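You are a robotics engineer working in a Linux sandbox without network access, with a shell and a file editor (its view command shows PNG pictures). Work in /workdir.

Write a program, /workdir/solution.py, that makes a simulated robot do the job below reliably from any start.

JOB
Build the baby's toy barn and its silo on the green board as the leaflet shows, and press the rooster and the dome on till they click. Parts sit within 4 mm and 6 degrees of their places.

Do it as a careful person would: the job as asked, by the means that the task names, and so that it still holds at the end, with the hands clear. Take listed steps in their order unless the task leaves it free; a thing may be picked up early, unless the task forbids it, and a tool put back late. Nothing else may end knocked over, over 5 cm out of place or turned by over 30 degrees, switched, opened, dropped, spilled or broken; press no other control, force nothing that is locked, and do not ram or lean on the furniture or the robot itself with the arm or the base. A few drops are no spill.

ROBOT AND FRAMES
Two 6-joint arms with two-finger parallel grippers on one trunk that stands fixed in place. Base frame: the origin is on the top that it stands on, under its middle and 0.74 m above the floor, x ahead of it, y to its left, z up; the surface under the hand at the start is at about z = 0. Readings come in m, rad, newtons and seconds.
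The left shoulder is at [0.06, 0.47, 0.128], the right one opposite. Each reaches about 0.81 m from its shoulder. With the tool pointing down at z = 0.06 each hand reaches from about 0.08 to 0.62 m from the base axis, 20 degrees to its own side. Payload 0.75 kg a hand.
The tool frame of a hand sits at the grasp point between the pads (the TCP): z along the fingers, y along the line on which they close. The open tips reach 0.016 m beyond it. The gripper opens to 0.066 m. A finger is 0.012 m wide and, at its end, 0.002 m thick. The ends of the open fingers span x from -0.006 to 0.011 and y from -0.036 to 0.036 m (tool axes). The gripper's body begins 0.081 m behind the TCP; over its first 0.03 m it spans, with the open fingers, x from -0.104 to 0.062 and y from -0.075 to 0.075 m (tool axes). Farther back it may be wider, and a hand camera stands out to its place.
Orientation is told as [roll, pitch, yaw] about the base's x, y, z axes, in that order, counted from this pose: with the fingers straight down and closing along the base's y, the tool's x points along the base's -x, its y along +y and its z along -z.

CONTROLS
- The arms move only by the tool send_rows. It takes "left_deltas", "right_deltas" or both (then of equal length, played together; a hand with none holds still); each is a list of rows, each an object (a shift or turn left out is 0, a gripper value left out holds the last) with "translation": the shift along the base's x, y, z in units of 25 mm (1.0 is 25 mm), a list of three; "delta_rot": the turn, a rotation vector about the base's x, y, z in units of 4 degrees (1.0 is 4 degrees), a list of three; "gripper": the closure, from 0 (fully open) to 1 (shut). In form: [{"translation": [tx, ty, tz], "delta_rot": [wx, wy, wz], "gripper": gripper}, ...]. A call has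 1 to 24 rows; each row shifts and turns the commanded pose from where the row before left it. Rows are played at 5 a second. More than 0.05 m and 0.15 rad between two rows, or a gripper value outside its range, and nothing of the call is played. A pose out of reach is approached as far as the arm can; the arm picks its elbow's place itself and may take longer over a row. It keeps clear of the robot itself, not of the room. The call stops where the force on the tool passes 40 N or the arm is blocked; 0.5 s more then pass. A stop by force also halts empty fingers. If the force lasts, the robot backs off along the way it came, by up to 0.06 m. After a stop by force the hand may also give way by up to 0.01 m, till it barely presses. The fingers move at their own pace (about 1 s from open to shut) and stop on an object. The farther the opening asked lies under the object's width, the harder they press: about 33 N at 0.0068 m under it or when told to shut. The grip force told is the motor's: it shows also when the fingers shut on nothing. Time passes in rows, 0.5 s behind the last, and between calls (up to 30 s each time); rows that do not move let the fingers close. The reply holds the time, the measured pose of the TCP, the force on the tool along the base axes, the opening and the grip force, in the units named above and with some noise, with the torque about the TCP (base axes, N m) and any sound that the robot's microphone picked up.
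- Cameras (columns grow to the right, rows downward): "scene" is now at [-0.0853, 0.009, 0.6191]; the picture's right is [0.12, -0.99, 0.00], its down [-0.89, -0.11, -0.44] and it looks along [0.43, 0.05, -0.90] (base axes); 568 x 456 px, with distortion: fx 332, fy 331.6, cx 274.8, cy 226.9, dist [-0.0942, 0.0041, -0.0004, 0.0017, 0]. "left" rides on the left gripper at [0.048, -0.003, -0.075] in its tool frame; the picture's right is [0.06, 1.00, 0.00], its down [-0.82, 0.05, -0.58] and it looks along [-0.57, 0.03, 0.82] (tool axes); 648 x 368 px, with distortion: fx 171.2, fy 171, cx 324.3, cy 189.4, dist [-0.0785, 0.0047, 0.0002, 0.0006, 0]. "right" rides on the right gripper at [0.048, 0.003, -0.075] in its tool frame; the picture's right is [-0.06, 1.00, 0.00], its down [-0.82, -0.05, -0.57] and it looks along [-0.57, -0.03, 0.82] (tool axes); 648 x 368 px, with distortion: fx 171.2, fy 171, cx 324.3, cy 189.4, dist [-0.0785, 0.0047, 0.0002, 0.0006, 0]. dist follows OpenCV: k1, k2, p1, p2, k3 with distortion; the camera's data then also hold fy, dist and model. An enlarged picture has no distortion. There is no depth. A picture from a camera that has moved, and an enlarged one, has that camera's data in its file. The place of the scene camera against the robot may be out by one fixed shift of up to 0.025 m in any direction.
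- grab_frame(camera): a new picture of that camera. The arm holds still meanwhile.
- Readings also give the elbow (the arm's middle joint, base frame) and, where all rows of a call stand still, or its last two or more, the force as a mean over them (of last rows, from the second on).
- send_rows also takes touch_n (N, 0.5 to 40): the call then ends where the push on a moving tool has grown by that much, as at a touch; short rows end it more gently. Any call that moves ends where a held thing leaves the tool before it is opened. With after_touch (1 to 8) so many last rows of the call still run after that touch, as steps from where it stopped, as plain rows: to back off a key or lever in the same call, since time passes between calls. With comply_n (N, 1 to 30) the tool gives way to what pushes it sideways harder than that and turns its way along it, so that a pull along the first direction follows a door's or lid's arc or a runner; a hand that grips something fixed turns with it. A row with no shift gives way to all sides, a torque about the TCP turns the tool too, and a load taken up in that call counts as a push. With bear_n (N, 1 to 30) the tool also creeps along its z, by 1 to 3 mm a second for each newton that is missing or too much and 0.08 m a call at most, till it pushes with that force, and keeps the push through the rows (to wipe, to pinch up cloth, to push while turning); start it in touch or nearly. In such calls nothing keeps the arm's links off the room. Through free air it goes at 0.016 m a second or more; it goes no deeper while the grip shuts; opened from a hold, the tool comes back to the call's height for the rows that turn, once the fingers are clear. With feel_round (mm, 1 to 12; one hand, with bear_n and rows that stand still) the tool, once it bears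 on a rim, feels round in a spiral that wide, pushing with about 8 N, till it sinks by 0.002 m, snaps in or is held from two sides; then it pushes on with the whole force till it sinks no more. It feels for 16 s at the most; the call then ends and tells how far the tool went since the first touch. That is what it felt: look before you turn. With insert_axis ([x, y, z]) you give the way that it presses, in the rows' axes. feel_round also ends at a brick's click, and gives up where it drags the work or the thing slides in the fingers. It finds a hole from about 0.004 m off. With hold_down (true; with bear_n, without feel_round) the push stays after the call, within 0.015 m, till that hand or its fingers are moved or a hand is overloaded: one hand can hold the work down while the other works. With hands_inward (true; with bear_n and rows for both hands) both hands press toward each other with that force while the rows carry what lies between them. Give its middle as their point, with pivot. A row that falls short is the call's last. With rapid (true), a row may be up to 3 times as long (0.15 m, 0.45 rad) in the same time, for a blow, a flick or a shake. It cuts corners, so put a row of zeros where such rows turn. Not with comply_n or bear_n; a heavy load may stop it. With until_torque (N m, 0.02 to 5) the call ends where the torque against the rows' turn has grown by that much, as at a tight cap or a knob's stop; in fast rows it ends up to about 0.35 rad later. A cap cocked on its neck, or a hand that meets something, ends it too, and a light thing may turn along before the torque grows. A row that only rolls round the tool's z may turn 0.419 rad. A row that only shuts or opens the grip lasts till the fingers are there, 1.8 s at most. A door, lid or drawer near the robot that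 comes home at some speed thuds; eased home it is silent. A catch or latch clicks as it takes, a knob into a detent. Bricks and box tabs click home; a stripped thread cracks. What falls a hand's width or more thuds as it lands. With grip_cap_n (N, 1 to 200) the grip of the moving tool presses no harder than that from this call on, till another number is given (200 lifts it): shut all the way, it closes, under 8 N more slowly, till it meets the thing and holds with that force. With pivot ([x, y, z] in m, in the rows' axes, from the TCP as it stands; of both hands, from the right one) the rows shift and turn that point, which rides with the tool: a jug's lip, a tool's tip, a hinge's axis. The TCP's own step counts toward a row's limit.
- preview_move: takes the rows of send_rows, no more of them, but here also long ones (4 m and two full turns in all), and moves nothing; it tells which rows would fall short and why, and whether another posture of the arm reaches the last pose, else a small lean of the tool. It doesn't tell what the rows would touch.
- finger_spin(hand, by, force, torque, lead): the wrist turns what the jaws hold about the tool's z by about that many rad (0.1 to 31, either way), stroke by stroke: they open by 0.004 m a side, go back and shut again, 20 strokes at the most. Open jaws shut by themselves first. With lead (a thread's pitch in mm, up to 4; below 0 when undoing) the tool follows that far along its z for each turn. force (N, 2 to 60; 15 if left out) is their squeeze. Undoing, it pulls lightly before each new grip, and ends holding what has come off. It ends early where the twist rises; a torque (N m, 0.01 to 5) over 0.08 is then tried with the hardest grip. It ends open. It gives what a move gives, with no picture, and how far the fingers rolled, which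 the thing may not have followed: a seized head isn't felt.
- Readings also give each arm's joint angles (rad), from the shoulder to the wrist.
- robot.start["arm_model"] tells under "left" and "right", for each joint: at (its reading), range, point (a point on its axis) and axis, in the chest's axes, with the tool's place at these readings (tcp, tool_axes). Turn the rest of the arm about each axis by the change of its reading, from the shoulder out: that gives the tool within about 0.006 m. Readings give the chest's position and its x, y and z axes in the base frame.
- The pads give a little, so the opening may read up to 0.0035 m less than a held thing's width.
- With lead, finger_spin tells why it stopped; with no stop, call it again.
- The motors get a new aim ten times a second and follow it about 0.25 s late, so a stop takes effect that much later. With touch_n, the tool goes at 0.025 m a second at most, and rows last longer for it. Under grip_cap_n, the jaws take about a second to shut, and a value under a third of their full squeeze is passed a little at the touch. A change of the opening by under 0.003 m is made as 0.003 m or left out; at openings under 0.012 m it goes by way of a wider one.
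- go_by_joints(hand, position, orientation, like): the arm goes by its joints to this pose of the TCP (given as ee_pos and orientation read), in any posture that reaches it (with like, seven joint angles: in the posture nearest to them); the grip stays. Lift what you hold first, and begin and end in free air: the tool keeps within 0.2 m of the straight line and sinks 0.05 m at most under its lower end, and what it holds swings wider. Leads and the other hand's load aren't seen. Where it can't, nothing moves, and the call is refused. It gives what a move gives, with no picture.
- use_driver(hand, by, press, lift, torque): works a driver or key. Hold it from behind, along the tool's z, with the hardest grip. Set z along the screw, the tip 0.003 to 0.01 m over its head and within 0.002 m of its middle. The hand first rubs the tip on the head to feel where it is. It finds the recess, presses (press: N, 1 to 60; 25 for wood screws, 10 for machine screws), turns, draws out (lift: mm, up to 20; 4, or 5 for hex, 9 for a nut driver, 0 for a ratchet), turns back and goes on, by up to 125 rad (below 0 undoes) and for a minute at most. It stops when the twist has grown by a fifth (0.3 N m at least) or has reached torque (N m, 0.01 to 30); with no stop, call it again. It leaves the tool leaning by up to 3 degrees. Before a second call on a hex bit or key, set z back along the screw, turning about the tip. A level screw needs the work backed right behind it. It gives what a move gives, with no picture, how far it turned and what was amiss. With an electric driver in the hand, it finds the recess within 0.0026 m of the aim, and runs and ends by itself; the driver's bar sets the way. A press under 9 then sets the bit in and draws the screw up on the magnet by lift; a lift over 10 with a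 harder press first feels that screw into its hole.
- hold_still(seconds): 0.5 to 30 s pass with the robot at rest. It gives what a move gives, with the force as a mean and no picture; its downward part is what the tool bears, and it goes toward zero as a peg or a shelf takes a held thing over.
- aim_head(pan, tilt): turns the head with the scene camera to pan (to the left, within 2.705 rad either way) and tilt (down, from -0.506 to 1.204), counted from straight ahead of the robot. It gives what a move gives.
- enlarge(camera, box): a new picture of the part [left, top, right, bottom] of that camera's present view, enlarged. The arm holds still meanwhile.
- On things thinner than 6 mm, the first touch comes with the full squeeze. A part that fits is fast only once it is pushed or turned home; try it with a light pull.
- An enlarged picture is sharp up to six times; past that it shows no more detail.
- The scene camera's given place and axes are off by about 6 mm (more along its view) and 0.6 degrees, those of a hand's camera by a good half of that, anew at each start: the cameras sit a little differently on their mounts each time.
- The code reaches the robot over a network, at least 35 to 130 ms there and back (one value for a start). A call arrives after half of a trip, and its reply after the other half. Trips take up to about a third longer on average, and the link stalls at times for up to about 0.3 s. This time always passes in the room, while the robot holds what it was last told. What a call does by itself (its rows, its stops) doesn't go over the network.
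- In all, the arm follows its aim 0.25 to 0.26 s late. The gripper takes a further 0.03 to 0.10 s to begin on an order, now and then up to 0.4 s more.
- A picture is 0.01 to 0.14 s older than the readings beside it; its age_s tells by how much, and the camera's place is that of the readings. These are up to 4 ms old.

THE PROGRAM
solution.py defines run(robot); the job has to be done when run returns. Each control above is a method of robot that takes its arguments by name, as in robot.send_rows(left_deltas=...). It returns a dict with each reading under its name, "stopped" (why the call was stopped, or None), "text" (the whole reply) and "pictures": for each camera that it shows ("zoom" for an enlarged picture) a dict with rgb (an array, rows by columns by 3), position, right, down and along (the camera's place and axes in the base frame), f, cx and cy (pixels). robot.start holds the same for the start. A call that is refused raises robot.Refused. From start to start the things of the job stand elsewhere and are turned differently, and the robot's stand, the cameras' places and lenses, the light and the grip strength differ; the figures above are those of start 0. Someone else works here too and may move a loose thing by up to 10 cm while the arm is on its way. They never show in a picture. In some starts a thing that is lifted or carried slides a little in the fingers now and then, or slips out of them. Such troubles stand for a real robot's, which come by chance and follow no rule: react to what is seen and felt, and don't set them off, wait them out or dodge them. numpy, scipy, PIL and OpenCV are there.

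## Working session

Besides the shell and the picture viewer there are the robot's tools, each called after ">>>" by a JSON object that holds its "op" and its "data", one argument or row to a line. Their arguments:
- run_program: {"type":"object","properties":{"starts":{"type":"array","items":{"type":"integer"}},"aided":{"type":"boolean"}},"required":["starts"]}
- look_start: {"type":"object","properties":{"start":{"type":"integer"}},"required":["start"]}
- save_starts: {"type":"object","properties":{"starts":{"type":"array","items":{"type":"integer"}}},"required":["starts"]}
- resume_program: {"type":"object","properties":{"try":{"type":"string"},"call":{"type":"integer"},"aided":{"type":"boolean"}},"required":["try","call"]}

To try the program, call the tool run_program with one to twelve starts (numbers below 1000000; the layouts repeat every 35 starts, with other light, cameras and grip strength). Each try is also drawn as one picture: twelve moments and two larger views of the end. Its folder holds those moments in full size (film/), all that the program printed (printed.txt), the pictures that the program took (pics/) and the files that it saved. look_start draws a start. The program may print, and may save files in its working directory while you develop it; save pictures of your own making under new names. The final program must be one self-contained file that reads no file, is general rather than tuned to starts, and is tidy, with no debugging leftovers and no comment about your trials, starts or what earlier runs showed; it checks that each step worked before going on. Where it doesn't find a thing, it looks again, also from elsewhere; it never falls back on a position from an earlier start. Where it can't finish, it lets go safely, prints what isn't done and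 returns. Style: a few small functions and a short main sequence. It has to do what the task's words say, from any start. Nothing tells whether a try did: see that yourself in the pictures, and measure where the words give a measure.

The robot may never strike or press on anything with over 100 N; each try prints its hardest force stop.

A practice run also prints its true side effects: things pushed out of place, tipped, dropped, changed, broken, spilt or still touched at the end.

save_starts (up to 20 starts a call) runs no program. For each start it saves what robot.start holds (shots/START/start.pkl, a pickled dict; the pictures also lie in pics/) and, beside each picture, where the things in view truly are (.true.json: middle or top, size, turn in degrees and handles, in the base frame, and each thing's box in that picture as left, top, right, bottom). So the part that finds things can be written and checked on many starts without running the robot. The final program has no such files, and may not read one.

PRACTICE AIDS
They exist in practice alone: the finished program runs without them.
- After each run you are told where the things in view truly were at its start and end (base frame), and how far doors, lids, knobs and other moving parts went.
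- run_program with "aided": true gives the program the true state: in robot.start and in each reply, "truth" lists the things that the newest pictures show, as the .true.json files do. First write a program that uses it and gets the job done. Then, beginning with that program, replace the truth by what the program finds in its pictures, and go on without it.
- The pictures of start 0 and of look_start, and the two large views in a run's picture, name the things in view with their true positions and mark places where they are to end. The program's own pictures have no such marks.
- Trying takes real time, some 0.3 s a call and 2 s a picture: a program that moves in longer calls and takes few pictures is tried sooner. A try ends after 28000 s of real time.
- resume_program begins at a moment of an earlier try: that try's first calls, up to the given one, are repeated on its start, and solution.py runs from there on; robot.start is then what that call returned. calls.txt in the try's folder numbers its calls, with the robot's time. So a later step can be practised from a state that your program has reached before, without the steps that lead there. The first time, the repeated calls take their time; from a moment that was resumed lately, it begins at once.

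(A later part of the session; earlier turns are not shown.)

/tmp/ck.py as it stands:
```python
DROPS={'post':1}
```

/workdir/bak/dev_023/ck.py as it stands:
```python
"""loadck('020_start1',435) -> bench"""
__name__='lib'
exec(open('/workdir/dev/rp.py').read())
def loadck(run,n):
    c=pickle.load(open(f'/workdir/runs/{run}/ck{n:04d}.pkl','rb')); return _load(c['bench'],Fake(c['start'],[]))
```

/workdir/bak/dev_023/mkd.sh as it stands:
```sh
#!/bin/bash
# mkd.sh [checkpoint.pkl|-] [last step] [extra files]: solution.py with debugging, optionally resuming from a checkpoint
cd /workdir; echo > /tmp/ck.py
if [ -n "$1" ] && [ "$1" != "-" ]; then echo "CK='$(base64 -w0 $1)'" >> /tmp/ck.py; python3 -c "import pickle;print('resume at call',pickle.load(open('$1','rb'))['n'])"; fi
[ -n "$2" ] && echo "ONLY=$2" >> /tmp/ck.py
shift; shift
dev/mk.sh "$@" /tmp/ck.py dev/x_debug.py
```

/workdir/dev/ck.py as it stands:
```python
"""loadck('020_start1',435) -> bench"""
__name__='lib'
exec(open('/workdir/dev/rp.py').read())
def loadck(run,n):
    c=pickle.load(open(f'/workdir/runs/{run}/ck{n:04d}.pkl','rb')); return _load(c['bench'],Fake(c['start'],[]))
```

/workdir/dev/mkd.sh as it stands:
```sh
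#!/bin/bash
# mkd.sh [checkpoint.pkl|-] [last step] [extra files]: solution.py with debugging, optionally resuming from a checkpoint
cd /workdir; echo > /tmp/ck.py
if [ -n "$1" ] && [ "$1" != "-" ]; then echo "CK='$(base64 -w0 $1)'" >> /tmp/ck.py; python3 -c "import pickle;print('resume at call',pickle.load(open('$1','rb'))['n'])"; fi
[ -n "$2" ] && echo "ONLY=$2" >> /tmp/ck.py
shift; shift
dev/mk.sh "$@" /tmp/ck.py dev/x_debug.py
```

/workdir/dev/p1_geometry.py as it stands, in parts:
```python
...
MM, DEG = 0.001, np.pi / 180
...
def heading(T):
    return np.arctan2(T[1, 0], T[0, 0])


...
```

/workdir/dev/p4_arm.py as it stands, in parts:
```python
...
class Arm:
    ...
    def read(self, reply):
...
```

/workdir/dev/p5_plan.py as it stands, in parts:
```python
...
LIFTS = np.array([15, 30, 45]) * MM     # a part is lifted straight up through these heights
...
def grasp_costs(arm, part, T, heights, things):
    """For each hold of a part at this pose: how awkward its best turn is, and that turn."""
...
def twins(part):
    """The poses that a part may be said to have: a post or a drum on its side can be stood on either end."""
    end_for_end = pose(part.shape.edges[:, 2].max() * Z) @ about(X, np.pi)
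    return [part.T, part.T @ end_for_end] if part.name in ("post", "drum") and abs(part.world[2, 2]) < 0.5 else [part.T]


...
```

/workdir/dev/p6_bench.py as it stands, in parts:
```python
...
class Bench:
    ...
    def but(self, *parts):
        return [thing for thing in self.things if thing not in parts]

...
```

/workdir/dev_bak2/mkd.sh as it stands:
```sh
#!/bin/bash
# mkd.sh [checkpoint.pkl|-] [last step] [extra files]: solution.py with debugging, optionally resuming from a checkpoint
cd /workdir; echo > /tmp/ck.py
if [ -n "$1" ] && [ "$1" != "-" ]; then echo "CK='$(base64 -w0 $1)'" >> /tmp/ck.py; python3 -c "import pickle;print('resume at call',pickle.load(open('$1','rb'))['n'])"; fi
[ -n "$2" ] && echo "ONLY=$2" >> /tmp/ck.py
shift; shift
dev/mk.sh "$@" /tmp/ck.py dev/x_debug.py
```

>>> {"op": "run_program", "data": {
  "starts": [148,149,150,151,152,153,154,155,156,157,158,159],
  "aided": true
}}

```text
start 148: the program ran to its end; ended at 1049 s after 744 calls; force stops 0; side effects: none; picture: runs/041_start148/film.png
truly, at the start (base frame, m): barn board middle [0.237, -0.087, 0.065], turned -89.0 degrees; window wall middle [0.412, 0.159, 0.05], turned -100.0 degrees; end wall middle [0.363, 0.167, 0.05], turned -100.0 degrees; end wall middle [0.314, 0.175, 0.05], turned -100.0 degrees; door wall middle [0.264, 0.184, 0.05], turned -100.0 degrees; corner post middle [0.289, 0.328, 0.055], turned -71.0 degrees; corner post middle [0.342, 0.345, 0.055], turned -71.0 degrees; corner post middle [0.395, 0.363, 0.055], turned -71.0 degrees; corner post middle [0.448, 0.381, 0.055], turned -71.0 degrees; barn roof middle [0.539, -0.357, 0.049], turned 72.0 degrees; silo drum middle [0.374, -0.011, 0.024], turned -146.0 degrees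; silo drum middle [0.376, -0.153, 0.024], turned -150.0 degrees; rooster vane middle [0.321, -0.332, 0.006], turned 124.0 degrees; silo dome middle [0.024, -0.26, 0.017], turned 54.0 degrees; slotted stand middle [0.338, 0.171, 0.011], turned -100.0 degrees; barn leaflet middle [0.613, 0.011, 0.133], turned -89.0 degrees
truly, at the end (base frame, m): barn board middle [0.237, -0.087, 0.065], turned -89.0 degrees; window wall middle [0.285, -0.047, 0.064], turned -89.0 degrees; end wall middle [0.236, 0.022, 0.064], turned 1.0 degrees; end wall middle [0.238, -0.117, 0.064], turned 1.0 degrees; door wall middle [0.189, -0.049, 0.064], turned 91.0 degrees; corner post middle [0.284, 0.023, 0.058], turned -179.0 degrees; corner post middle [0.19, -0.119, 0.058], turned -89.0 degrees; corner post middle [0.286, -0.117, 0.058], turned 1.0 degrees; corner post middle [0.188, 0.022, 0.058], turned -88.0 degrees; barn roof middle [0.236, -0.048, 0.149], turned 91.0 degrees; silo drum middle [0.238, -0.188, 0.094], turned -171.0 degrees; silo drum middle [0.239, -0.188, 0.046], turned -163.0 degrees; rooster vane middle [0.236, -0.046, 0.214], turned -89.0 degrees; silo dome middle [0.238, -0.187, 0.135], turned 43.0 degrees; post holder middle [0.366, 0.354, 0.01], turned -72.0 degrees
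Mishap injected: post row 7 of 20 at [0.2527, 0.0877, 0.3716]
Mishap: the left arm was stopped: injected drop
Done: the barn and its silo stand, and the rooster and the dome have clicked.

start 149: the program ran to its end; ended at 1375 s after 900 calls; force stops 0; side effects: none; picture: runs/041_start149/film.png
truly, at the start (base frame, m): barn board middle [0.245, -0.035, 0.065], turned 125.0 degrees; window wall middle [0.413, 0.236, 0.05], turned -85.0 degrees; end wall middle [0.363, 0.232, 0.05], turned -85.0 degrees; end wall middle [0.313, 0.227, 0.05], turned -85.0 degrees; door wall middle [0.264, 0.223, 0.05], turned -85.0 degrees; corner post middle [0.244, 0.372, 0.055], turned -74.0 degrees; corner post middle [0.297, 0.387, 0.055], turned -74.0 degrees; corner post middle [0.351, 0.403, 0.055], turned -74.0 degrees; corner post middle [0.405, 0.419, 0.055], turned -74.0 degrees; barn roof middle [0.375, -0.329, 0.049], turned -89.0 degrees; silo drum middle [0.225, -0.269, 0.024], turned 32.0 degrees; silo drum middle [0.232, -0.401, 0.024], turned 179.0 degrees; rooster vane middle [0.488, -0.129, 0.006], turned -13.0 degrees; silo dome middle [0.411, -0.522, 0.017], turned 46.0 degrees; slotted stand middle [0.338, 0.229, 0.011], turned -85.0 degrees; post holder middle [0.324, 0.395, 0.01], turned -74.0 degrees
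truly, at the end (base frame, m): barn board middle [0.245, -0.035, 0.065], turned 125.0 degrees; window wall middle [0.228, -0.096, 0.064], turned -55.0 degrees; end wall middle [0.307, -0.126, 0.064], turned 34.0 degrees; end wall middle [0.227, -0.011, 0.064], turned -145.0 degrees; door wall middle [0.306, -0.041, 0.064], turned -55.0 degrees; corner post middle [0.188, -0.039, 0.058], turned 125.0 degrees; corner post middle [0.347, -0.098, 0.058], turned 35.0 degrees; corner post middle [0.268, -0.153, 0.058], turned 35.0 degrees; corner post middle [0.266, 0.017, 0.058], turned 124.0 degrees; barn roof middle [0.268, -0.067, 0.149], turned -55.0 degrees; silo drum middle [0.187, 0.046, 0.046], turned 140.0 degrees; silo drum middle [0.187, 0.047, 0.094], turned -156.0 degrees; rooster vane middle [0.269, -0.069, 0.214], turned 126.0 degrees; silo dome middle [0.187, 0.047, 0.135], turned 30.0 degrees; post holder middle [0.319, 0.395, 0.01], turned -74.0 degrees; slotted stand middle [0.337, 0.229, 0.011], turned -85.0 degrees
Mishap injected: post row 15 of 24 at [0.4429, 0.233, 0.2682]
Mishap: the left arm was stopped: injected drop
Mishap: neither arm can get at the post
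Done: the barn and its silo stand, and the rooster and the dome have clicked.

start 150: the program ran to its end; ended at 1070 s after 861 calls; force stops 0; side effects: none; picture: runs/041_start150/film.png
truly, at the start (base frame, m): barn board middle [0.269, 0.015, 0.065], turned 163.0 degrees; window wall middle [0.268, 0.256, 0.05], turned -79.0 degrees; end wall middle [0.219, 0.246, 0.05], turned -79.0 degrees; end wall middle [0.17, 0.237, 0.05], turned -79.0 degrees; door wall middle [0.121, 0.227, 0.05], turned -79.0 degrees; corner post middle [0.212, 0.389, 0.055], turned -73.0 degrees; corner post middle [0.265, 0.405, 0.055], turned -73.0 degrees; corner post middle [0.319, 0.421, 0.055], turned -73.0 degrees; corner post middle [0.373, 0.437, 0.055], turned -73.0 degrees; barn roof middle [0.494, -0.299, 0.049], turned 16.0 degrees; silo drum middle [0.176, -0.174, 0.024], turned 165.0 degrees; silo drum middle [0.069, -0.324, 0.024], turned 49.0 degrees; rooster vane middle [0.318, -0.402, 0.006], turned 126.0 degrees; silo dome middle [0.217, -0.324, 0.017], turned -43.0 degrees; slotted stand middle [0.194, 0.241, 0.011], turned -79.0 degrees; barn leaflet middle [0.563, 0.054, 0.133], turned -95.0 degrees
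truly, at the end (base frame, m): barn board middle [0.269, 0.014, 0.065], turned 163.0 degrees; window wall middle [0.294, -0.044, 0.064], turned -17.0 degrees; end wall middle [0.374, -0.019, 0.064], turned -107.0 degrees; end wall middle [0.24, 0.022, 0.064], turned -107.0 degrees; corner post middle [0.254, 0.069, 0.058], turned -17.0 degrees; corner post middle [0.226, -0.023, 0.058], turned -17.0 degrees; corner post middle [0.388, 0.028, 0.058], turned 73.0 degrees; corner post middle [0.36, -0.064, 0.058], turned -17.0 degrees; barn roof middle [0.308, 0.002, 0.149], turned -17.0 degrees; silo drum middle [0.173, 0.043, 0.046], turned -173.0 degrees; silo drum middle [0.173, 0.044, 0.094], turned 168.0 degrees; rooster vane middle [0.311, 0.001, 0.214], turned 163.0 degrees; silo dome middle [0.173, 0.044, 0.135], turned 119.0 degrees; post holder middle [0.287, 0.413, 0.01], turned -73.0 degrees; slotted stand middle [0.194, 0.241, 0.011], turned -79.0 degrees
Mishap injected: post row 13 of 24 at [0.4606, 0.224, 0.1625]
Mishap: the left arm was stopped: injected drop
Done: the barn and its silo stand, and the rooster and the dome have clicked.

start 151: the program ran to its end; ended at 1209 s after 851 calls; force stops 0; side effects: none; picture: runs/041_start151/film.png
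truly, at the start (base frame, m): barn board middle [0.277, 0.116, 0.065], turned -40.0 degrees; window wall middle [0.348, 0.369, 0.05], turned -91.0 degrees; end wall middle [0.298, 0.37, 0.05], turned -91.0 degrees; end wall middle [0.248, 0.37, 0.05], turned -91.0 degrees; door wall middle [0.198, 0.371, 0.05], turned -91.0 degrees; corner post middle [0.245, 0.54, 0.055], turned -96.0 degrees; corner post middle [0.301, 0.534, 0.055], turned -96.0 degrees; corner post middle [0.357, 0.528, 0.055], turned -96.0 degrees; corner post middle [0.412, 0.522, 0.055], turned -96.0 degrees; barn roof middle [0.342, -0.184, 0.049], turned -99.0 degrees; silo drum middle [0.108, -0.249, 0.024], turned -166.0 degrees; silo drum middle [0.315, -0.38, 0.024], turned 148.0 degrees; rooster vane middle [0.223, -0.196, 0.006], turned 2.0 degrees; silo dome middle [0.483, -0.291, 0.017], turned -41.0 degrees; post holder middle [0.329, 0.531, 0.01], turned -96.0 degrees; slotted stand middle [0.273, 0.37, 0.011], turned -91.0 degrees
truly, at the end (base frame, m): barn board middle [0.277, 0.116, 0.065], turned -40.0 degrees; window wall middle [0.277, 0.179, 0.064], turned 140.0 degrees; end wall middle [0.192, 0.187, 0.064], turned -130.0 degrees; end wall middle [0.3, 0.096, 0.064], turned -130.0 degrees; door wall middle [0.215, 0.104, 0.064], turned -40.0 degrees; corner post middle [0.269, 0.059, 0.058], turned 50.0 degrees; corner post middle [0.331, 0.133, 0.058], turned -130.0 degrees; corner post middle [0.161, 0.15, 0.058], turned 50.0 degrees; corner post middle [0.223, 0.223, 0.058], turned 140.0 degrees; barn roof middle [0.247, 0.141, 0.149], turned -40.0 degrees; silo drum middle [0.354, 0.052, 0.046], turned 133.0 degrees; silo drum middle [0.353, 0.052, 0.094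], turned 166.0 degrees; rooster vane middle [0.245, 0.142, 0.214], turned -40.0 degrees; silo dome middle [0.353, 0.052, 0.135], turned 98.0 degrees; post holder middle [0.327, 0.531, 0.01], turned -96.0 degrees; slotted stand middle [0.27, 0.371, 0.011], turned -91.0 degrees
Mishap injected: post row 18 of 24 at [0.2517, 0.3935, 0.2176]
Mishap: the left arm was stopped: injected drop
Mishap: neither arm can get at the post
Mishap: the dome is not home yet
Done: the barn and its silo stand, and the rooster and the dome have clicked.

start 152: the program ran to its end; ended at 1116 s after 807 calls; force stops 0; side effects: none; picture: runs/041_start152/film.png
truly, at the start (base frame, m): barn board middle [0.27, -0.123, 0.065], turned -95.0 degrees; window wall middle [0.456, 0.123, 0.05], turned -98.0 degrees; end wall middle [0.407, 0.13, 0.05], turned -98.0 degrees; end wall middle [0.357, 0.137, 0.05], turned -98.0 degrees; door wall middle [0.308, 0.144, 0.05], turned -98.0 degrees; corner post middle [0.25, 0.342, 0.055], turned -112.0 degrees; corner post middle [0.302, 0.321, 0.055], turned -112.0 degrees; corner post middle [0.354, 0.3, 0.055], turned -112.0 degrees; corner post middle [0.406, 0.279, 0.055], turned -112.0 degrees; barn roof middle [0.565, -0.45, 0.049], turned 0.0 degrees; silo drum middle [0.338, -0.377, 0.024], turned -154.0 degrees; silo drum middle [0.443, -0.045, 0.024], turned 64.0 degrees; rooster vane middle [0.404, -0.592, 0.006], turned 150.0 degrees; silo dome middle [0.228, -0.453, 0.017], turned 43.0 degrees; slotted stand middle [0.382, 0.133, 0.011], turned -98.0 degrees; post holder middle [0.328, 0.31, 0.01], turned -112.0 degrees
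truly, at the end (base frame, m): barn board middle [0.27, -0.123, 0.065], turned -95.0 degrees; window wall middle [0.321, -0.087, 0.064], turned -95.0 degrees; end wall middle [0.279, -0.013, 0.064], turned -5.0 degrees; end wall middle [0.267, -0.153, 0.064], turned 176.0 degrees; door wall middle [0.225, -0.08, 0.064], turned -95.0 degrees; corner post middle [0.316, -0.157, 0.058], turned -95.0 degrees; corner post middle [0.219, -0.149, 0.058], turned -95.0 degrees; corner post middle [0.231, -0.01, 0.058], turned 85.0 degrees; corner post middle [0.327, -0.017, 0.058], turned 85.0 degrees; barn roof middle [0.273, -0.084, 0.149], turned -95.0 degrees; silo drum middle [0.262, -0.223, 0.094], turned 131.0 degrees; silo drum middle [0.262, -0.222, 0.046], turned 67.0 degrees; rooster vane middle [0.273, -0.082, 0.214], turned -94.0 degrees; silo dome middle [0.262, -0.223, 0.135], turned 120.0 degrees; post holder middle [0.323, 0.311, 0.01], turned -112.0 degrees
Mishap injected: post row 17 of 24 at [0.3231, 0.0034, 0.2564]
Mishap: the left arm was stopped: injected drop
Mishap: the dome is not home yet
Done: the barn and its silo stand, and the rooster and the dome have clicked.

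start 153: the program ran to its end; ended at 1243 s after 914 calls; force stops 0; side effects: none; picture: runs/041_start153/film.png
truly, at the start (base frame, m): barn board middle [0.249, 0.102, 0.065], turned 37.0 degrees; window wall middle [0.424, 0.378, 0.05], turned -90.0 degrees; end wall middle [0.374, 0.377, 0.05], turned -90.0 degrees; end wall middle [0.324, 0.377, 0.05], turned -90.0 degrees; door wall middle [0.274, 0.377, 0.05], turned -90.0 degrees; corner post middle [0.196, 0.548, 0.055], turned -86.0 degrees; corner post middle [0.252, 0.552, 0.055], turned -86.0 degrees; corner post middle [0.307, 0.557, 0.055], turned -86.0 degrees; corner post middle [0.363, 0.561, 0.055], turned -86.0 degrees; barn roof middle [0.438, -0.326, 0.049], turned -174.0 degrees; silo drum middle [0.369, -0.19, 0.024], turned 100.0 degrees; silo drum middle [0.157, -0.31, 0.024], turned -42.0 degrees; rooster vane middle [0.283, -0.349, 0.006], turned -54.0 degrees; silo dome middle [0.273, -0.145, 0.017], turned -51.0 degrees; slotted stand middle [0.349, 0.377, 0.011], turned -90.0 degrees; barn leaflet middle [0.622, 0.065, 0.133], turned -103.0 degrees
truly, at the end (base frame, m): barn board middle [0.249, 0.101, 0.065], turned 37.0 degrees; window wall middle [0.189, 0.116, 0.064], turned -143.0 degrees; end wall middle [0.161, 0.037, 0.064], turned 127.0 degrees; end wall middle [0.273, 0.12, 0.064], turned 127.0 degrees; door wall middle [0.245, 0.039, 0.064], turned 37.0 degrees; corner post middle [0.189, -0.002, 0.058], turned 127.0 degrees; corner post middle [0.245, 0.158, 0.058], turned -53.0 degrees; corner post middle [0.302, 0.081, 0.058], turned 36.0 degrees; corner post middle [0.132, 0.075, 0.058], turned 37.0 degrees; barn roof middle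 [0.217, 0.077, 0.149], turned 36.0 degrees; silo drum middle [0.33, 0.161, 0.094], turned -61.0 degrees; silo drum middle [0.33, 0.161, 0.046], turned -48.0 degrees; rooster vane middle [0.215, 0.076, 0.214], turned 36.0 degrees; silo dome middle [0.33, 0.161, 0.135], turned -74.0 degrees; post holder middle [0.278, 0.554, 0.01], turned -85.0 degrees; slotted stand middle [0.347, 0.377, 0.011], turned -90.0 degrees
Mishap injected: post row 1 of 24 at [0.3166, 0.5542, 0.2842]
Mishap: the left arm was stopped: injected drop
Mishap: the left arm was stopped: stopped in row 7 (left hand): the held thing left the tool; the commanded pose is now the measured one
Done: the barn and its silo stand, and the rooster and the dome have clicked.

start 154: the program ran to its end; ended at 1052 s after 510 calls; force stops 0; side effects: none; picture: runs/041_start154/film.png
truly, at the start (base frame, m): barn board middle [0.354, -0.112, 0.065], turned 74.0 degrees; window wall middle [0.338, 0.144, 0.05], turned -87.0 degrees; end wall middle [0.288, 0.141, 0.05], turned -87.0 degrees; end wall middle [0.238, 0.139, 0.05], turned -87.0 degrees; door wall middle [0.188, 0.136, 0.05], turned -87.0 degrees; corner post middle [0.295, 0.306, 0.055], turned -53.0 degrees; corner post middle [0.339, 0.34, 0.055], turned -53.0 degrees; corner post middle [0.384, 0.374, 0.055], turned -53.0 degrees; corner post middle [0.428, 0.408, 0.055], turned -53.0 degrees; barn roof middle [0.414, -0.393, 0.049], turned 97.0 degrees; silo drum middle [0.139, -0.087, 0.024], turned 108.0 degrees; silo drum middle [0.25, -0.534, 0.024], turned 109.0 degrees; rooster vane middle [0.262, -0.45, 0.006], turned -67.0 degrees; silo dome middle [0.394, -0.537, 0.017], turned 99.0 degrees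; slotted stand middle [0.263, 0.14, 0.011], turned -87.0 degrees; barn leaflet middle [0.638, -0.037, 0.133], turned -85.0 degrees
truly, at the end (base frame, m): barn board middle [0.354, -0.112, 0.065], turned 74.0 degrees; window wall middle [0.338, 0.144, 0.05], turned -87.0 degrees; end wall middle [0.288, 0.141, 0.05], turned -87.0 degrees; end wall middle [0.238, 0.139, 0.05], turned -87.0 degrees; door wall middle [0.188, 0.136, 0.05], turned -87.0 degrees; corner post middle [0.643, 0.241, 0.01], turned 103.0 degrees; corner post middle [0.277, -0.204, 0.058], turned 164.0 degrees; corner post middle [0.37, -0.231, 0.058], turned 164.0 degrees; corner post middle [0.316, -0.07, 0.058], turned -106.0 degrees; barn roof middle [0.414, -0.393, 0.049], turned 97.0 degrees; silo drum middle [0.139, -0.087, 0.024], turned 108.0 degrees; silo drum middle [0.25, -0.534, 0.024], turned 109.0 degrees; rooster vane middle [0.262, -0.45, 0.006], turned -67.0 degrees; silo dome middle [0.394, -0.537, 0.017], turned 99.0 degrees; post holder middle [0.361, 0.358, 0.01], turned -53.0 degrees
Mishap injected: post row 18 of 24 at [0.3833, 0.2046, 0.3325]
Mishap: the left arm was stopped: injected drop
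Mishap: neither arm can get at the post
Mishap: neither arm can get at the post
Mishap: neither arm can get at the post
Mishap: neither arm can get at the post
Mishap: neither arm can get at the post
Mishap: neither arm can get at the post
Mishap: neither arm can get at the post
Mishap: neither arm can get at the post
Mishap: neither arm can get at the post
Mishap: neither arm can get at the post
Mishap: neither arm can get at the post
Mishap: neither arm can get at the post
Stopped: too many mishaps
Not done: post, window wall, end wall, end wall, door wall, roof, rooster, drum, drum, dome

start 155: the program ran to its end; ended at 1137 s after 796 calls; force stops 0; side effects: none; picture: runs/041_start155/film.png
truly, at the start (base frame, m): barn board middle [0.247, 0.149, 0.065], turned 154.0 degrees; window wall middle [0.431, 0.385, 0.05], turned -89.0 degrees; end wall middle [0.381, 0.384, 0.05], turned -89.0 degrees; end wall middle [0.331, 0.383, 0.05], turned -89.0 degrees; door wall middle [0.281, 0.382, 0.05], turned -89.0 degrees; corner post middle [0.207, 0.541, 0.055], turned -98.0 degrees; corner post middle [0.263, 0.533, 0.055], turned -98.0 degrees; corner post middle [0.318, 0.525, 0.055], turned -98.0 degrees; corner post middle [0.373, 0.518, 0.055], turned -98.0 degrees; barn roof middle [0.365, -0.193, 0.049], turned -9.0 degrees; silo drum middle [0.146, -0.324, 0.024], turned 166.0 degrees; silo drum middle [0.502, -0.356, 0.024], turned -34.0 degrees; rooster vane middle [0.301, -0.372, 0.006], turned 92.0 degrees; silo dome middle [0.145, -0.059, 0.017], turned 169.0 degrees; slotted stand middle [0.356, 0.384, 0.011], turned -89.0 degrees; post holder middle [0.29, 0.529, 0.01], turned -98.0 degrees
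truly, at the end (base frame, m): barn board middle [0.247, 0.149, 0.065], turned 154.0 degrees; window wall middle [0.263, 0.087, 0.064], turned -26.0 degrees; end wall middle [0.347, 0.1, 0.064], turned 64.0 degrees; end wall middle [0.22, 0.161, 0.064], turned -116.0 degrees; door wall middle [0.305, 0.174, 0.064], turned 154.0 degrees; corner post middle [0.241, 0.205, 0.058], turned -26.0 degrees; corner post middle [0.199, 0.119, 0.058], turned -116.0 degrees; corner post middle [0.368, 0.143, 0.058], turned -26.0 degrees; corner post middle [0.325, 0.057, 0.058], turned -116.0 degrees; barn roof middle [0.284, 0.131, 0.149], turned -26.0 degrees; silo drum middle [0.157, 0.192, 0.094], turned -59.0 degrees; silo drum middle [0.157, 0.193, 0.046], turned 114.0 degrees; rooster vane middle [0.286, 0.13, 0.214], turned 154.0 degrees; silo dome middle [0.158, 0.193, 0.135], turned 27.0 degrees; post holder middle [0.289, 0.529, 0.01], turned -98.0 degrees; slotted stand middle [0.355, 0.384, 0.011], turned -89.0 degrees
Mishap injected: post row 17 of 24 at [0.3148, 0.0725, 0.2603]
Mishap: the left arm was stopped: injected drop
Mishap: the drum is not where it was
Done: the barn and its silo stand, and the rooster and the dome have clicked.

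start 156: the program ran to its end; ended at 1230 s after 847 calls; force stops 0; side effects: none; picture: runs/041_start156/film.png
truly, at the start (base frame, m): barn board middle [0.249, -0.08, 0.065], turned 27.0 degrees; window wall middle [0.442, 0.162, 0.05], turned -86.0 degrees; end wall middle [0.392, 0.159, 0.05], turned -86.0 degrees; end wall middle [0.342, 0.155, 0.05], turned -86.0 degrees; door wall middle [0.293, 0.152, 0.05], turned -86.0 degrees; corner post middle [0.247, 0.366, 0.055], turned -99.0 degrees; corner post middle [0.303, 0.358, 0.055], turned -99.0 degrees; corner post middle [0.358, 0.349, 0.055], turned -99.0 degrees; corner post middle [0.413, 0.341, 0.055], turned -99.0 degrees; barn roof middle [0.343, -0.357, 0.049], turned 83.0 degrees; silo drum middle [0.055, -0.312, 0.024], turned -27.0 degrees; silo drum middle [0.204, -0.414, 0.024], turned -23.0 degrees; rooster vane middle [0.219, -0.291, 0.006], turned 103.0 degrees; silo dome middle [0.298, -0.54, 0.017], turned -174.0 degrees; slotted stand middle [0.367, 0.157, 0.011], turned -86.0 degrees; barn leaflet middle [0.625, -0.16, 0.133], turned -91.0 degrees
truly, at the end (base frame, m): barn board middle [0.249, -0.08, 0.065], turned 27.0 degrees; window wall middle [0.191, -0.056, 0.064], turned -153.0 degrees; end wall middle [0.151, -0.13, 0.064], turned -63.0 degrees; end wall middle [0.276, -0.066, 0.064], turned -62.0 degrees; door wall middle [0.236, -0.14, 0.064], turned -153.0 degrees; corner post middle [0.173, -0.173, 0.058], turned -62.0 degrees; corner post middle [0.129, -0.088, 0.058], turned 117.0 degrees; corner post middle [0.254, -0.024, 0.058], turned -153.0 degrees; corner post middle [0.298, -0.109, 0.058], turned -63.0 degrees; barn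 roof middle [0.213, -0.098, 0.149], turned -153.0 degrees; silo drum middle [0.338, -0.035, 0.046], turned 165.0 degrees; silo drum middle [0.338, -0.034, 0.094], turned -18.0 degrees; rooster vane middle [0.211, -0.099, 0.214], turned 27.0 degrees; silo dome middle [0.338, -0.035, 0.135], turned 88.0 degrees; post holder middle [0.329, 0.354, 0.01], turned -99.0 degrees
Mishap injected: post row 11 of 24 at [0.3404, 0.1296, 0.4074]
Mishap: the left arm was stopped: injected drop
Mishap: the rooster is not where it was
Done: the barn and its silo stand, and the rooster and the dome have clicked.

start 157: the program ran to its end; ended at 1215 s after 908 calls; force stops 1, the hardest at 54 N; side effects: none; picture: runs/041_start157/film.png
truly, at the start (base frame, m): barn board middle [0.224, 0.109, 0.065], turned -9.0 degrees; window wall middle [0.404, 0.313, 0.05], turned -95.0 degrees; end wall middle [0.354, 0.317, 0.05], turned -95.0 degrees; end wall middle [0.304, 0.321, 0.05], turned -95.0 degrees; door wall middle [0.254, 0.325, 0.05], turned -95.0 degrees; corner post middle [0.275, 0.475, 0.055], turned -74.0 degrees; corner post middle [0.328, 0.491, 0.055], turned -74.0 degrees; corner post middle [0.382, 0.506, 0.055], turned -74.0 degrees; corner post middle [0.436, 0.522, 0.055], turned -74.0 degrees; barn roof middle [0.446, -0.336, 0.049], turned 140.0 degrees; silo drum middle [0.38, -0.081, 0.024], turned 94.0 degrees; silo drum middle [0.138, -0.181, 0.024], turned -116.0 degrees; rooster vane middle [0.268, -0.331, 0.006], turned 102.0 degrees; silo dome middle [0.128, -0.31, 0.017], turned -69.0 degrees; slotted stand middle [0.329, 0.319, 0.011], turned -95.0 degrees; barn leaflet middle [0.646, 0.181, 0.133], turned -86.0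 degrees
truly, at the end (base frame, m): barn board middle [0.295, 0.09, 0.065], turned -9.0 degrees; window wall middle [0.264, 0.144, 0.064], turned -9.0 degrees; end wall middle [0.187, 0.107, 0.064], turned 80.0 degrees; end wall middle [0.325, 0.085, 0.064], turned 81.0 degrees; door wall middle [0.248, 0.049, 0.064], turned -9.0 degrees; corner post middle [0.332, 0.133, 0.058], turned 81.0 degrees; corner post middle [0.318, 0.038, 0.058], turned 171.0 degrees; corner post middle [0.194, 0.155, 0.058], turned 81.0 degrees; corner post middle [0.179, 0.06, 0.058], turned 81.0 degrees; barn roof middle [0.257, 0.095, 0.149], turned 171.0 degrees; silo drum middle [0.394, 0.075, 0.094], turned 77.0 degrees; silo drum middle [0.394, 0.075, 0.046], turned -164.0 degrees; rooster vane middle [0.255, 0.095, 0.214], turned -9.0 degrees; silo dome middle [0.394, 0.075, 0.135], turned -160.0 degrees; post holder middle [0.363, 0.505, 0.01], turned -73.0 degrees; slotted stand middle [0.327, 0.32, 0.011], turned -95.0 degrees
Mishap: the board is not where it was
Mishap injected: post row 4 of 23 at [0.4108, 0.4203, 0.2574]
Mishap: the left arm was stopped: injected drop
Mishap: the left arm was stopped: stopped in row 5 (left hand): the force on the tool passed its limit at 54 N (the readings are from after the stop); the commanded pose is now the measured one
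Done: the barn and its silo stand, and the rooster and the dome have clicked.

start 158: the program ran to its end; ended at 1179 s after 861 calls; force stops 0; side effects: none; picture: runs/041_start158/film.png
truly, at the start (base frame, m): barn board middle [0.252, 0.004, 0.065], turned 99.0 degrees; window wall middle [0.424, 0.255, 0.05], turned -101.0 degrees; end wall middle [0.375, 0.264, 0.05], turned -101.0 degrees; end wall middle [0.326, 0.274, 0.05], turned -101.0 degrees; door wall middle [0.277, 0.283, 0.05], turned -101.0 degrees; corner post middle [0.333, 0.447, 0.055], turned -94.0 degrees; corner post middle [0.389, 0.443, 0.055], turned -94.0 degrees; corner post middle [0.445, 0.439, 0.055], turned -94.0 degrees; corner post middle [0.501, 0.436, 0.055], turned -94.0 degrees; barn roof middle [0.372, -0.282, 0.049], turned -91.0 degrees; silo drum middle [0.523, -0.408, 0.024], turned 87.0 degrees; silo drum middle [0.461, -0.085, 0.024], turned 73.0 degrees; rooster vane middle [0.223, -0.387, 0.006], turned -125.0 degrees; silo dome middle [0.406, -0.511, 0.017], turned -76.0 degrees; slotted stand middle [0.35, 0.269, 0.011], turned -101.0 degrees; barn leaflet middle [0.64, 0.102, 0.133], turned -89.0 degrees
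truly, at the end (base frame, m): barn board middle [0.252, 0.004, 0.065], turned 99.0 degrees; window wall middle [0.21, -0.042, 0.064], turned 99.0 degrees; end wall middle [0.267, -0.104, 0.064], turned 8.0 degrees; end wall middle [0.246, 0.034, 0.064], turned -171.0 degrees; door wall middle [0.305, -0.029, 0.064], turned 98.0 degrees; corner post middle [0.22, -0.112, 0.058], turned -81.0 degrees; corner post middle [0.315, -0.098, 0.058], turned -171.0 degrees; corner post middle [0.295, 0.041, 0.058], turned 9.0 degrees; corner post middle [0.2, 0.027, 0.058], turned 99.0 degrees; barn roof middle [0.257, -0.035, 0.149], turned -81.0 degrees; silo drum middle [0.237, 0.102, 0.094], turned -155.0 degrees; silo drum middle [0.237, 0.103, 0.046], turned 29.0 degrees; rooster vane middle [0.257, -0.037, 0.214], turned 98.0 degrees; silo dome middle [0.237, 0.103, 0.135], turned -115.0 degrees; post holder middle [0.415, 0.442, 0.01], turned -94.0 degrees; slotted stand middle [0.349, 0.27, 0.011], turned -101.0 degrees
Mishap injected: post row 14 of 24 at [0.3429, 0.0162, 0.2172]
Mishap: the left arm was stopped: injected drop
Mishap: the drum is not where it was
Done: the barn and its silo stand, and the rooster and the dome have clicked.

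start 159: the program ran to its end; ended at 1178 s after 922 calls; force stops 0; side effects: none; picture: runs/041_start159/film.png
truly, at the start (base frame, m): barn board middle [0.24, 0.164, 0.065], turned -165.0 degrees; window wall middle [0.454, 0.381, 0.05], turned -89.0 degrees; end wall middle [0.404, 0.38, 0.05], turned -89.0 degrees; end wall middle [0.354, 0.379, 0.05], turned -89.0 degrees; door wall middle [0.304, 0.377, 0.05], turned -89.0 degrees; corner post middle [0.299, 0.532, 0.055], turned -80.0 degrees; corner post middle [0.354, 0.542, 0.055], turned -80.0 degrees; corner post middle [0.409, 0.552, 0.055], turned -80.0 degrees; corner post middle [0.464, 0.562, 0.055], turned -80.0 degrees; barn roof middle [0.413, -0.111, 0.049], turned -13.0 degrees; silo drum middle [0.23, -0.109, 0.024], turned -6.0 degrees; silo drum middle [0.392, -0.422, 0.024], turned 49.0 degrees; rooster vane middle [0.081, -0.273, 0.006], turned -8.0 degrees; silo dome middle [0.564, -0.133, 0.017], turned -175.0 degrees; slotted stand middle [0.379, 0.379, 0.011], turned -89.0 degrees; post holder middle [0.382, 0.547, 0.01], turned -80.0 degrees
truly, at the end (base frame, m): barn board middle [0.24, 0.164, 0.065], turned -165.0 degrees; window wall middle [0.291, 0.128, 0.064], turned 15.0 degrees; end wall middle [0.211, 0.156, 0.064], turned 105.0 degrees; end wall middle [0.346, 0.192, 0.064], turned -76.0 degrees; door wall middle [0.267, 0.221, 0.064], turned 15.0 degrees; corner post middle [0.198, 0.203, 0.058], turned -165.0 degrees; corner post middle [0.223, 0.11, 0.058], turned -75.0 degrees; corner post middle [0.334, 0.239, 0.058], turned 15.0 degrees; corner post middle [0.358, 0.146, 0.058], turned -165.0 degrees; barn roof middle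 [0.279, 0.174, 0.149], turned 15.0 degrees; silo drum middle [0.143, 0.138, 0.046], turned 7.0 degrees; silo drum middle [0.143, 0.139, 0.094], turned 43.0 degrees; rooster vane middle [0.281, 0.175, 0.214], turned -165.0 degrees; silo dome middle [0.143, 0.138, 0.135], turned 160.0 degrees; post holder middle [0.376, 0.545, 0.01], turned -80.0 degrees; slotted stand middle [0.372, 0.38, 0.011], turned -89.0 degrees
Mishap injected: post row 12 of 20 at [0.3489, 0.1524, 0.232]
Mishap: the left arm was stopped: injected drop
Mishap: the end wall is not where it was
Mishap: the end wall is not where it was
Mishap: the end wall is not where it was
Mishap: the end wall is not where it was
Done: the barn and its silo stand, and the rooster and the dome have clicked.
```

```bash
cd /workdir; for s in 154 157 159; do echo "#### $s"; grep -nE '====|Mishap|STOP|PLACED|LEG|HAND|^S[0-9]' runs/041_start$s/log.txt | cut -c1-200 | grep -B4 -A4 Mishap | head -50; done
```

```text
#### 154
27:S015 c50 dome True [ 385.9 -538.4    1.3] yaw 1.9 up 1.00 pics 1 None
28:S016 c51 rooster True [ 281.9 -445.5    8.6] yaw -68.2 up -0.18 pics 1 None
29:==== STEP 1 post call 53 t70
30:LEG post left cost 4.6 spot False axis [-0.  -0.9 -0.5] [ 0.   2.2 86.2]
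37:Mishap injected: post row 18 of 24 at [0.3833, 0.2046, 0.3325]
38:Mishap: the left arm was stopped: injected drop
39:==== RECOVER call 67 t115
41:S020 c84 post True [597.7 226.3   9.5] yaw 101.1 up 0.01 pics 3 None
42:==== STEP 1 post call 86 t130
43:LEG post left cost 3.7 spot False axis [-0.  -0.9 -0.5] [ 0.   2.2 86.2]
--
105:LEG post left cost 0.6 spot False axis [-0.  -0.6 -0.8] [ 0.   4.4 83.8]
125:PLACED post [-0.   0.2  0.1  0.   0.1 -0.7]
126:==== STEP 4 post call 257 t434
127:LEG post left cost inf spot False axis [1.  0.  0.1] [-4.2  0.  84.1]
128:Mishap: neither arm can get at the post
129:==== RECOVER call 257 t434
132:S051 c273 post True [597.3 226.2   9.8] yaw 101.1 up 0.01 pics 1 None
133:==== STEP 4 post call 275 t486
134:LEG post left cost inf spot False axis [1.  0.  0.1] [-4.2  0.  84.1]
135:Mishap: neither arm can get at the post
136:==== RECOVER call 275 t486
137:S052 c288 post True [597.  226.1  10.2] yaw 101.1 up 0.01 pics 1 None
156:==== STEP 4 post call 317 t574
157:LEG post left cost inf spot False axis [1.  0.  0.1] [-4.2  0.  84.1]
158:Mishap: neither arm can get at the post
159:==== RECOVER call 317 t574
160:S061 c330 post True [597.9 226.4   9.3] yaw 101.1 up 0.01 pics 1 None
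161:==== STEP 4 post call 332 t612
162:LEG post left cost inf spot False axis [1.  0.  0.1] [-4.2  0.  84.1]
163:Mishap: neither arm can get at the post
164:==== RECOVER call 332 t612
165:S062 c345 post True [598.6 226.7   8.7] yaw 101.0 up 0.01 pics 1 None
166:==== STEP 4 post call 348 t654
167:LEG post left cost inf spot False axis [1.  0.  0.1] [-4.2  0.  84.1]
168:Mishap: neither arm can get at the post
169:==== RECOVER call 348 t654
170:S063 c361 post True [598.3 226.5   9. ] yaw 101.1 up 0.01 pics 1 None
171:==== STEP 4 post call 363 t695
172:LEG post left cost inf spot False axis [1.  0.  0.1] [-4.2  0.  84.1]
173:Mishap: neither arm can get at the post
174:==== RECOVER call 363 t695
175:S064 c376 post True [597.8 226.4   9.5] yaw 101.1 up 0.01 pics 1 None
194:==== STEP 4 post call 405 t784
195:LEG post left cost inf spot False axis [1.  0.  0.1] [-4.2  0.  84.1]
196:Mishap: neither arm can get at the post
197:==== RECOVER call 405 t784
198:S073 c418 post True [596.9 226.   10.3] yaw 101.1 up 0.01 pics 1 None
199:==== STEP 4 post call 420 t822
200:LEG post left cost inf spot False axis [1.  0.  0.1] [-4.2  0.  84.1]
#### 157
1:S001 c11 board True [224.5 103.9  15. ] yaw -9.6 up 1.00 pics 1 None
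19:Mishap: the board is not where it was
20:==== RECOVER call 38 t51
22:S009 c46 board True [295.3  84.4   0.5] yaw -9.3 up 1.00 pics 1 None
32:S014 c65 stand True [330.7 313.8  -1.3] yaw -94.7 up 1.00 pics 1 None
33:S015 c66 holder True [358.6 494.2  -2.1] yaw 105.8 up 1.00 pics 1 None
--
37:S019 c70 dome True [ 127.7 -315.2    0.1] yaw -1.4 up 1.00 pics 1 None
38:S020 c71 rooster True [ 241.5 -339.5   10.7] yaw 101.0 up -0.17 pics 1 None
39:==== STEP 1 post call 73 t98
40:LEG post left cost 0.0 spot False axis [ 0.  0. -1.] [-0.  -2.5 86. ]
47:Mishap injected: post row 4 of 23 at [0.4108, 0.4203, 0.2574]
48:Mishap: the left arm was stopped: injected drop
49:==== RECOVER call 86 t116
51:S024 c106 post False [ 751.1 -591.3   28.8] yaw -1.4 up 0.31 pics 6 None
52:S025 c107 post True [387.  500.2  -5.2] yaw 104.5 up 0.99 pics 1 None
53:S026 c112 post False [ 337.9 -841.5   28.6] yaw 98.5 up 0.10 pics 3 None
--
143:PLACED post [0.  0.3 0.1 0.  0.  0.2]
144:==== STEP 4 post call 295 t409
145:LEG post left cost 0.0 spot False axis [ 0.  0. -1.] [ 2.5  0.  86. ]
150:  STOPPED c304 t430.3 stopped in row 5 (left hand): the force on the tool passed its limit at 54 N (the readings are from after the stop); the commanded pose is now the measured one | left_ee_pos:
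151:Mishap: the left arm was stopped: stopped in row 5 (left hand): the force on the tool passed its limit at 54 N (the readings are from after the stop); the commanded pose is now the measured one
152:==== RECOVER call 304 t430
157:==== STEP 4 post call 320 t444
158:LEG post left cost 0.0 spot False axis [ 0.  0. -1.] [-2.5  0.  86. ]
197:PLACED post [ 0.2  0.  -0.1  0.1 -0.   0.7]
#### 159
27:S015 c52 dome True [ 555.5 -136.1    0.3] yaw 0.6 up 1.00 pics 1 None
28:S016 c53 rooster True [  78.2 -249.3   10.1] yaw -9.0 up -0.17 pics 1 None
29:==== STEP 1 post call 55 t78
30:LEG post left cost 0.0 spot False axis [ 0.  0. -1.] [ 0.   2.5 86. ]
37:Mishap injected: post row 12 of 20 at [0.3489, 0.1524, 0.232]
38:Mishap: the left arm was stopped: injected drop
39:==== RECOVER call 68 t98
41:S020 c84 post True [421.7 237.6   8.4] yaw 174.2 up 0.00 pics 2 None
42:==== STEP 1 post call 86 t112
43:LEG post left cost 4.0 spot False axis [ 0.   0.7 -0.7] [-0.  -4.6 82.8]
--
142:LEG window wall left cost 0.4 spot False axis [ 0.  0. -1.] [ 2.5  0.  73. ]
200:PLACED window wall [ 0.9  0.3 -0.4  0.6  0.1 -0.1]
201:==== STEP 6 end wall call 346 t435
202:LEG end wall left cost 0.7 spot False axis [ 0.  0. -1.] [ 2.5  0.  73. ]
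207:Mishap: the end wall is not where it was
208:==== RECOVER call 353 t450
210:==== STEP 6 end wall call 368 t464
211:LEG end wall left cost 0.9 spot False axis [ 0.  0. -1.] [-2.5  0.  73. ]
253:PLACED end wall [-1.3 -0.5 -0.   0.2 -0.   0.2]
254:==== STEP 7 end wall call 444 t550
255:LEG end wall left cost 1.3 spot False axis [-0.4  0.  -0.9] [-1.1  0.  73.8]
259:Mishap: the end wall is not where it was
260:==== RECOVER call 448 t560
262:==== STEP 7 end wall call 461 t571
263:LEG end wall left cost 1.3 spot False axis [ 0.4  0.  -0.9] [ 1.1  0.  73.8]
267:Mishap: the end wall is not where it was
268:==== RECOVER call 467 t578
288:==== STEP 7 end wall call 510 t652
289:LEG end wall left cost 1.1 spot False axis [ 0.  0. -1.] [-2.5  0.  73. ]
293:Mishap: the end wall is not where it was
294:==== RECOVER call 516 t659
296:==== STEP 7 end wall call 531 t674
297:LEG end wall left cost 2.6 spot False axis [ 0.2 -0.  -1. ] [-3.1  0.  72.4]
327:PLACED end wall [-1.2 -0.7 -0.4  0.1 -0.1  0.3]
```

View /workdir/runs/041_start154/film.png

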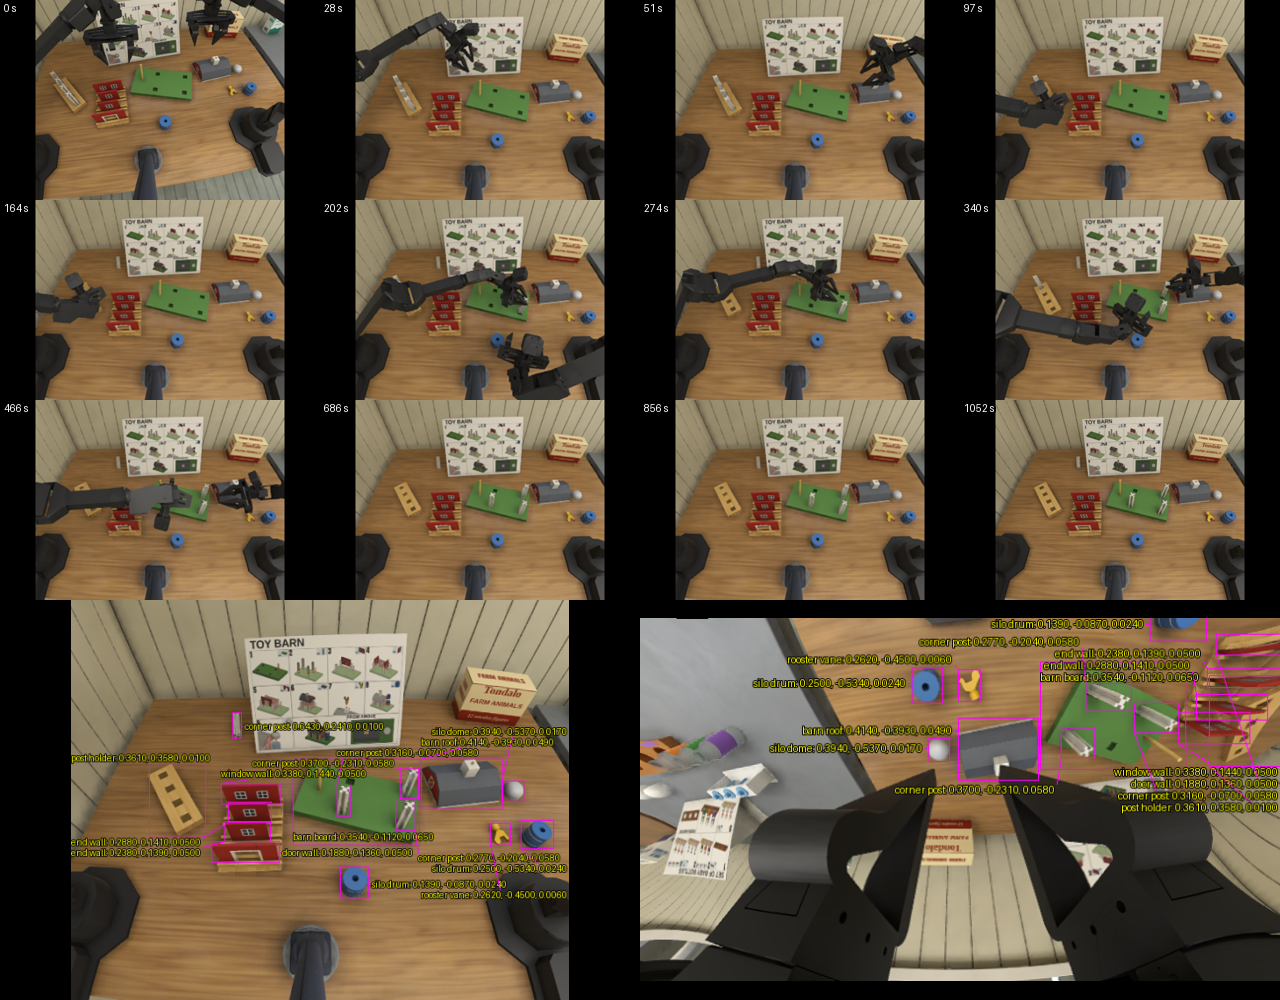

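```bash
cd /workdir; dev/mkd.sh - 99 >/dev/null; grep -n "def leaflet" -A14 dev/p2*.py; grep -n "leaflet" dev/p2*.py; cat > /tmp/a.py <<'E'
exec(open('/workdir/dev/ck.py').read())
b=loadck('041_start154',257)
p=[t for t in b.things if t.name=='post' and t.parent is None][0]
for t in b.things: print(t.name,np.round(t.place*1000),round(heading(t.world)/DEG))
for T in twins(p):
    p.T=T
    for things,n in ((b.but(p),'all'),([t for t in b.but(p) if t.name!='leaflet'],'noleaf')):
        c,turns=grasp_costs(b.arms[0],p,p.world,LIFTS,things)
        print(n,np.round(p.place*1000),np.sort(c)[:6].round(1))
E
python3 /tmp/a.py
```

```text
128:def leaflet_shape():
129-    shape = Shape(10)
130-    slope = np.array([X, [0, 0.454, 0.891], [0, -0.891, 0.454]])
131-    shape.prism([(-210, 0), (210, 0), (210, 297), (-210, 297)], -1, 0, WHITE, slope)
132-    shape.block([(x, y, z) for x in (-210, 210) for y, z in ((0, 0), (135, 265), (193, 0))])
133-    return shape
134-
135-
136-def carton_shape():
137-    """The box of animals, with a margin. It is known by the red band along its foot."""
138-    shape, outline = Shape(), np.array([(-100, 0, 0), (100, 0, 0), (100, 0, 36), (-100, 0, 36)])
139-    for a, b in zip(outline, np.roll(outline, -1, 0)):
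140-        out = unit(np.cross(b - a, -Y))
141-        shape.edge(a, b, -Y, Y + 0.02 * out, RED, spacing=np.linalg.norm(b - a) / 20)
142-    shape.block(box((-110, 0, 0), (110, 100, 145)))
128:def leaflet_shape():
163:SHAPES = {"leaflet": leaflet_shape(), "carton": carton_shape(), "holder": holder_shape(), "stand": stand_shape(),Traceback (most recent call last):
  File "/tmp/a.py", line 3, in <module>
    p=[t for t in b.things if t.name=='post' and t.parent is None][0]
      ~~~~~~~~~~~~~~~~~~~~~~~~~~~~~~~~~~~~~~~~~~~~~~~~~~~~~~~~~~~~^^^
IndexError: list index out of range
```

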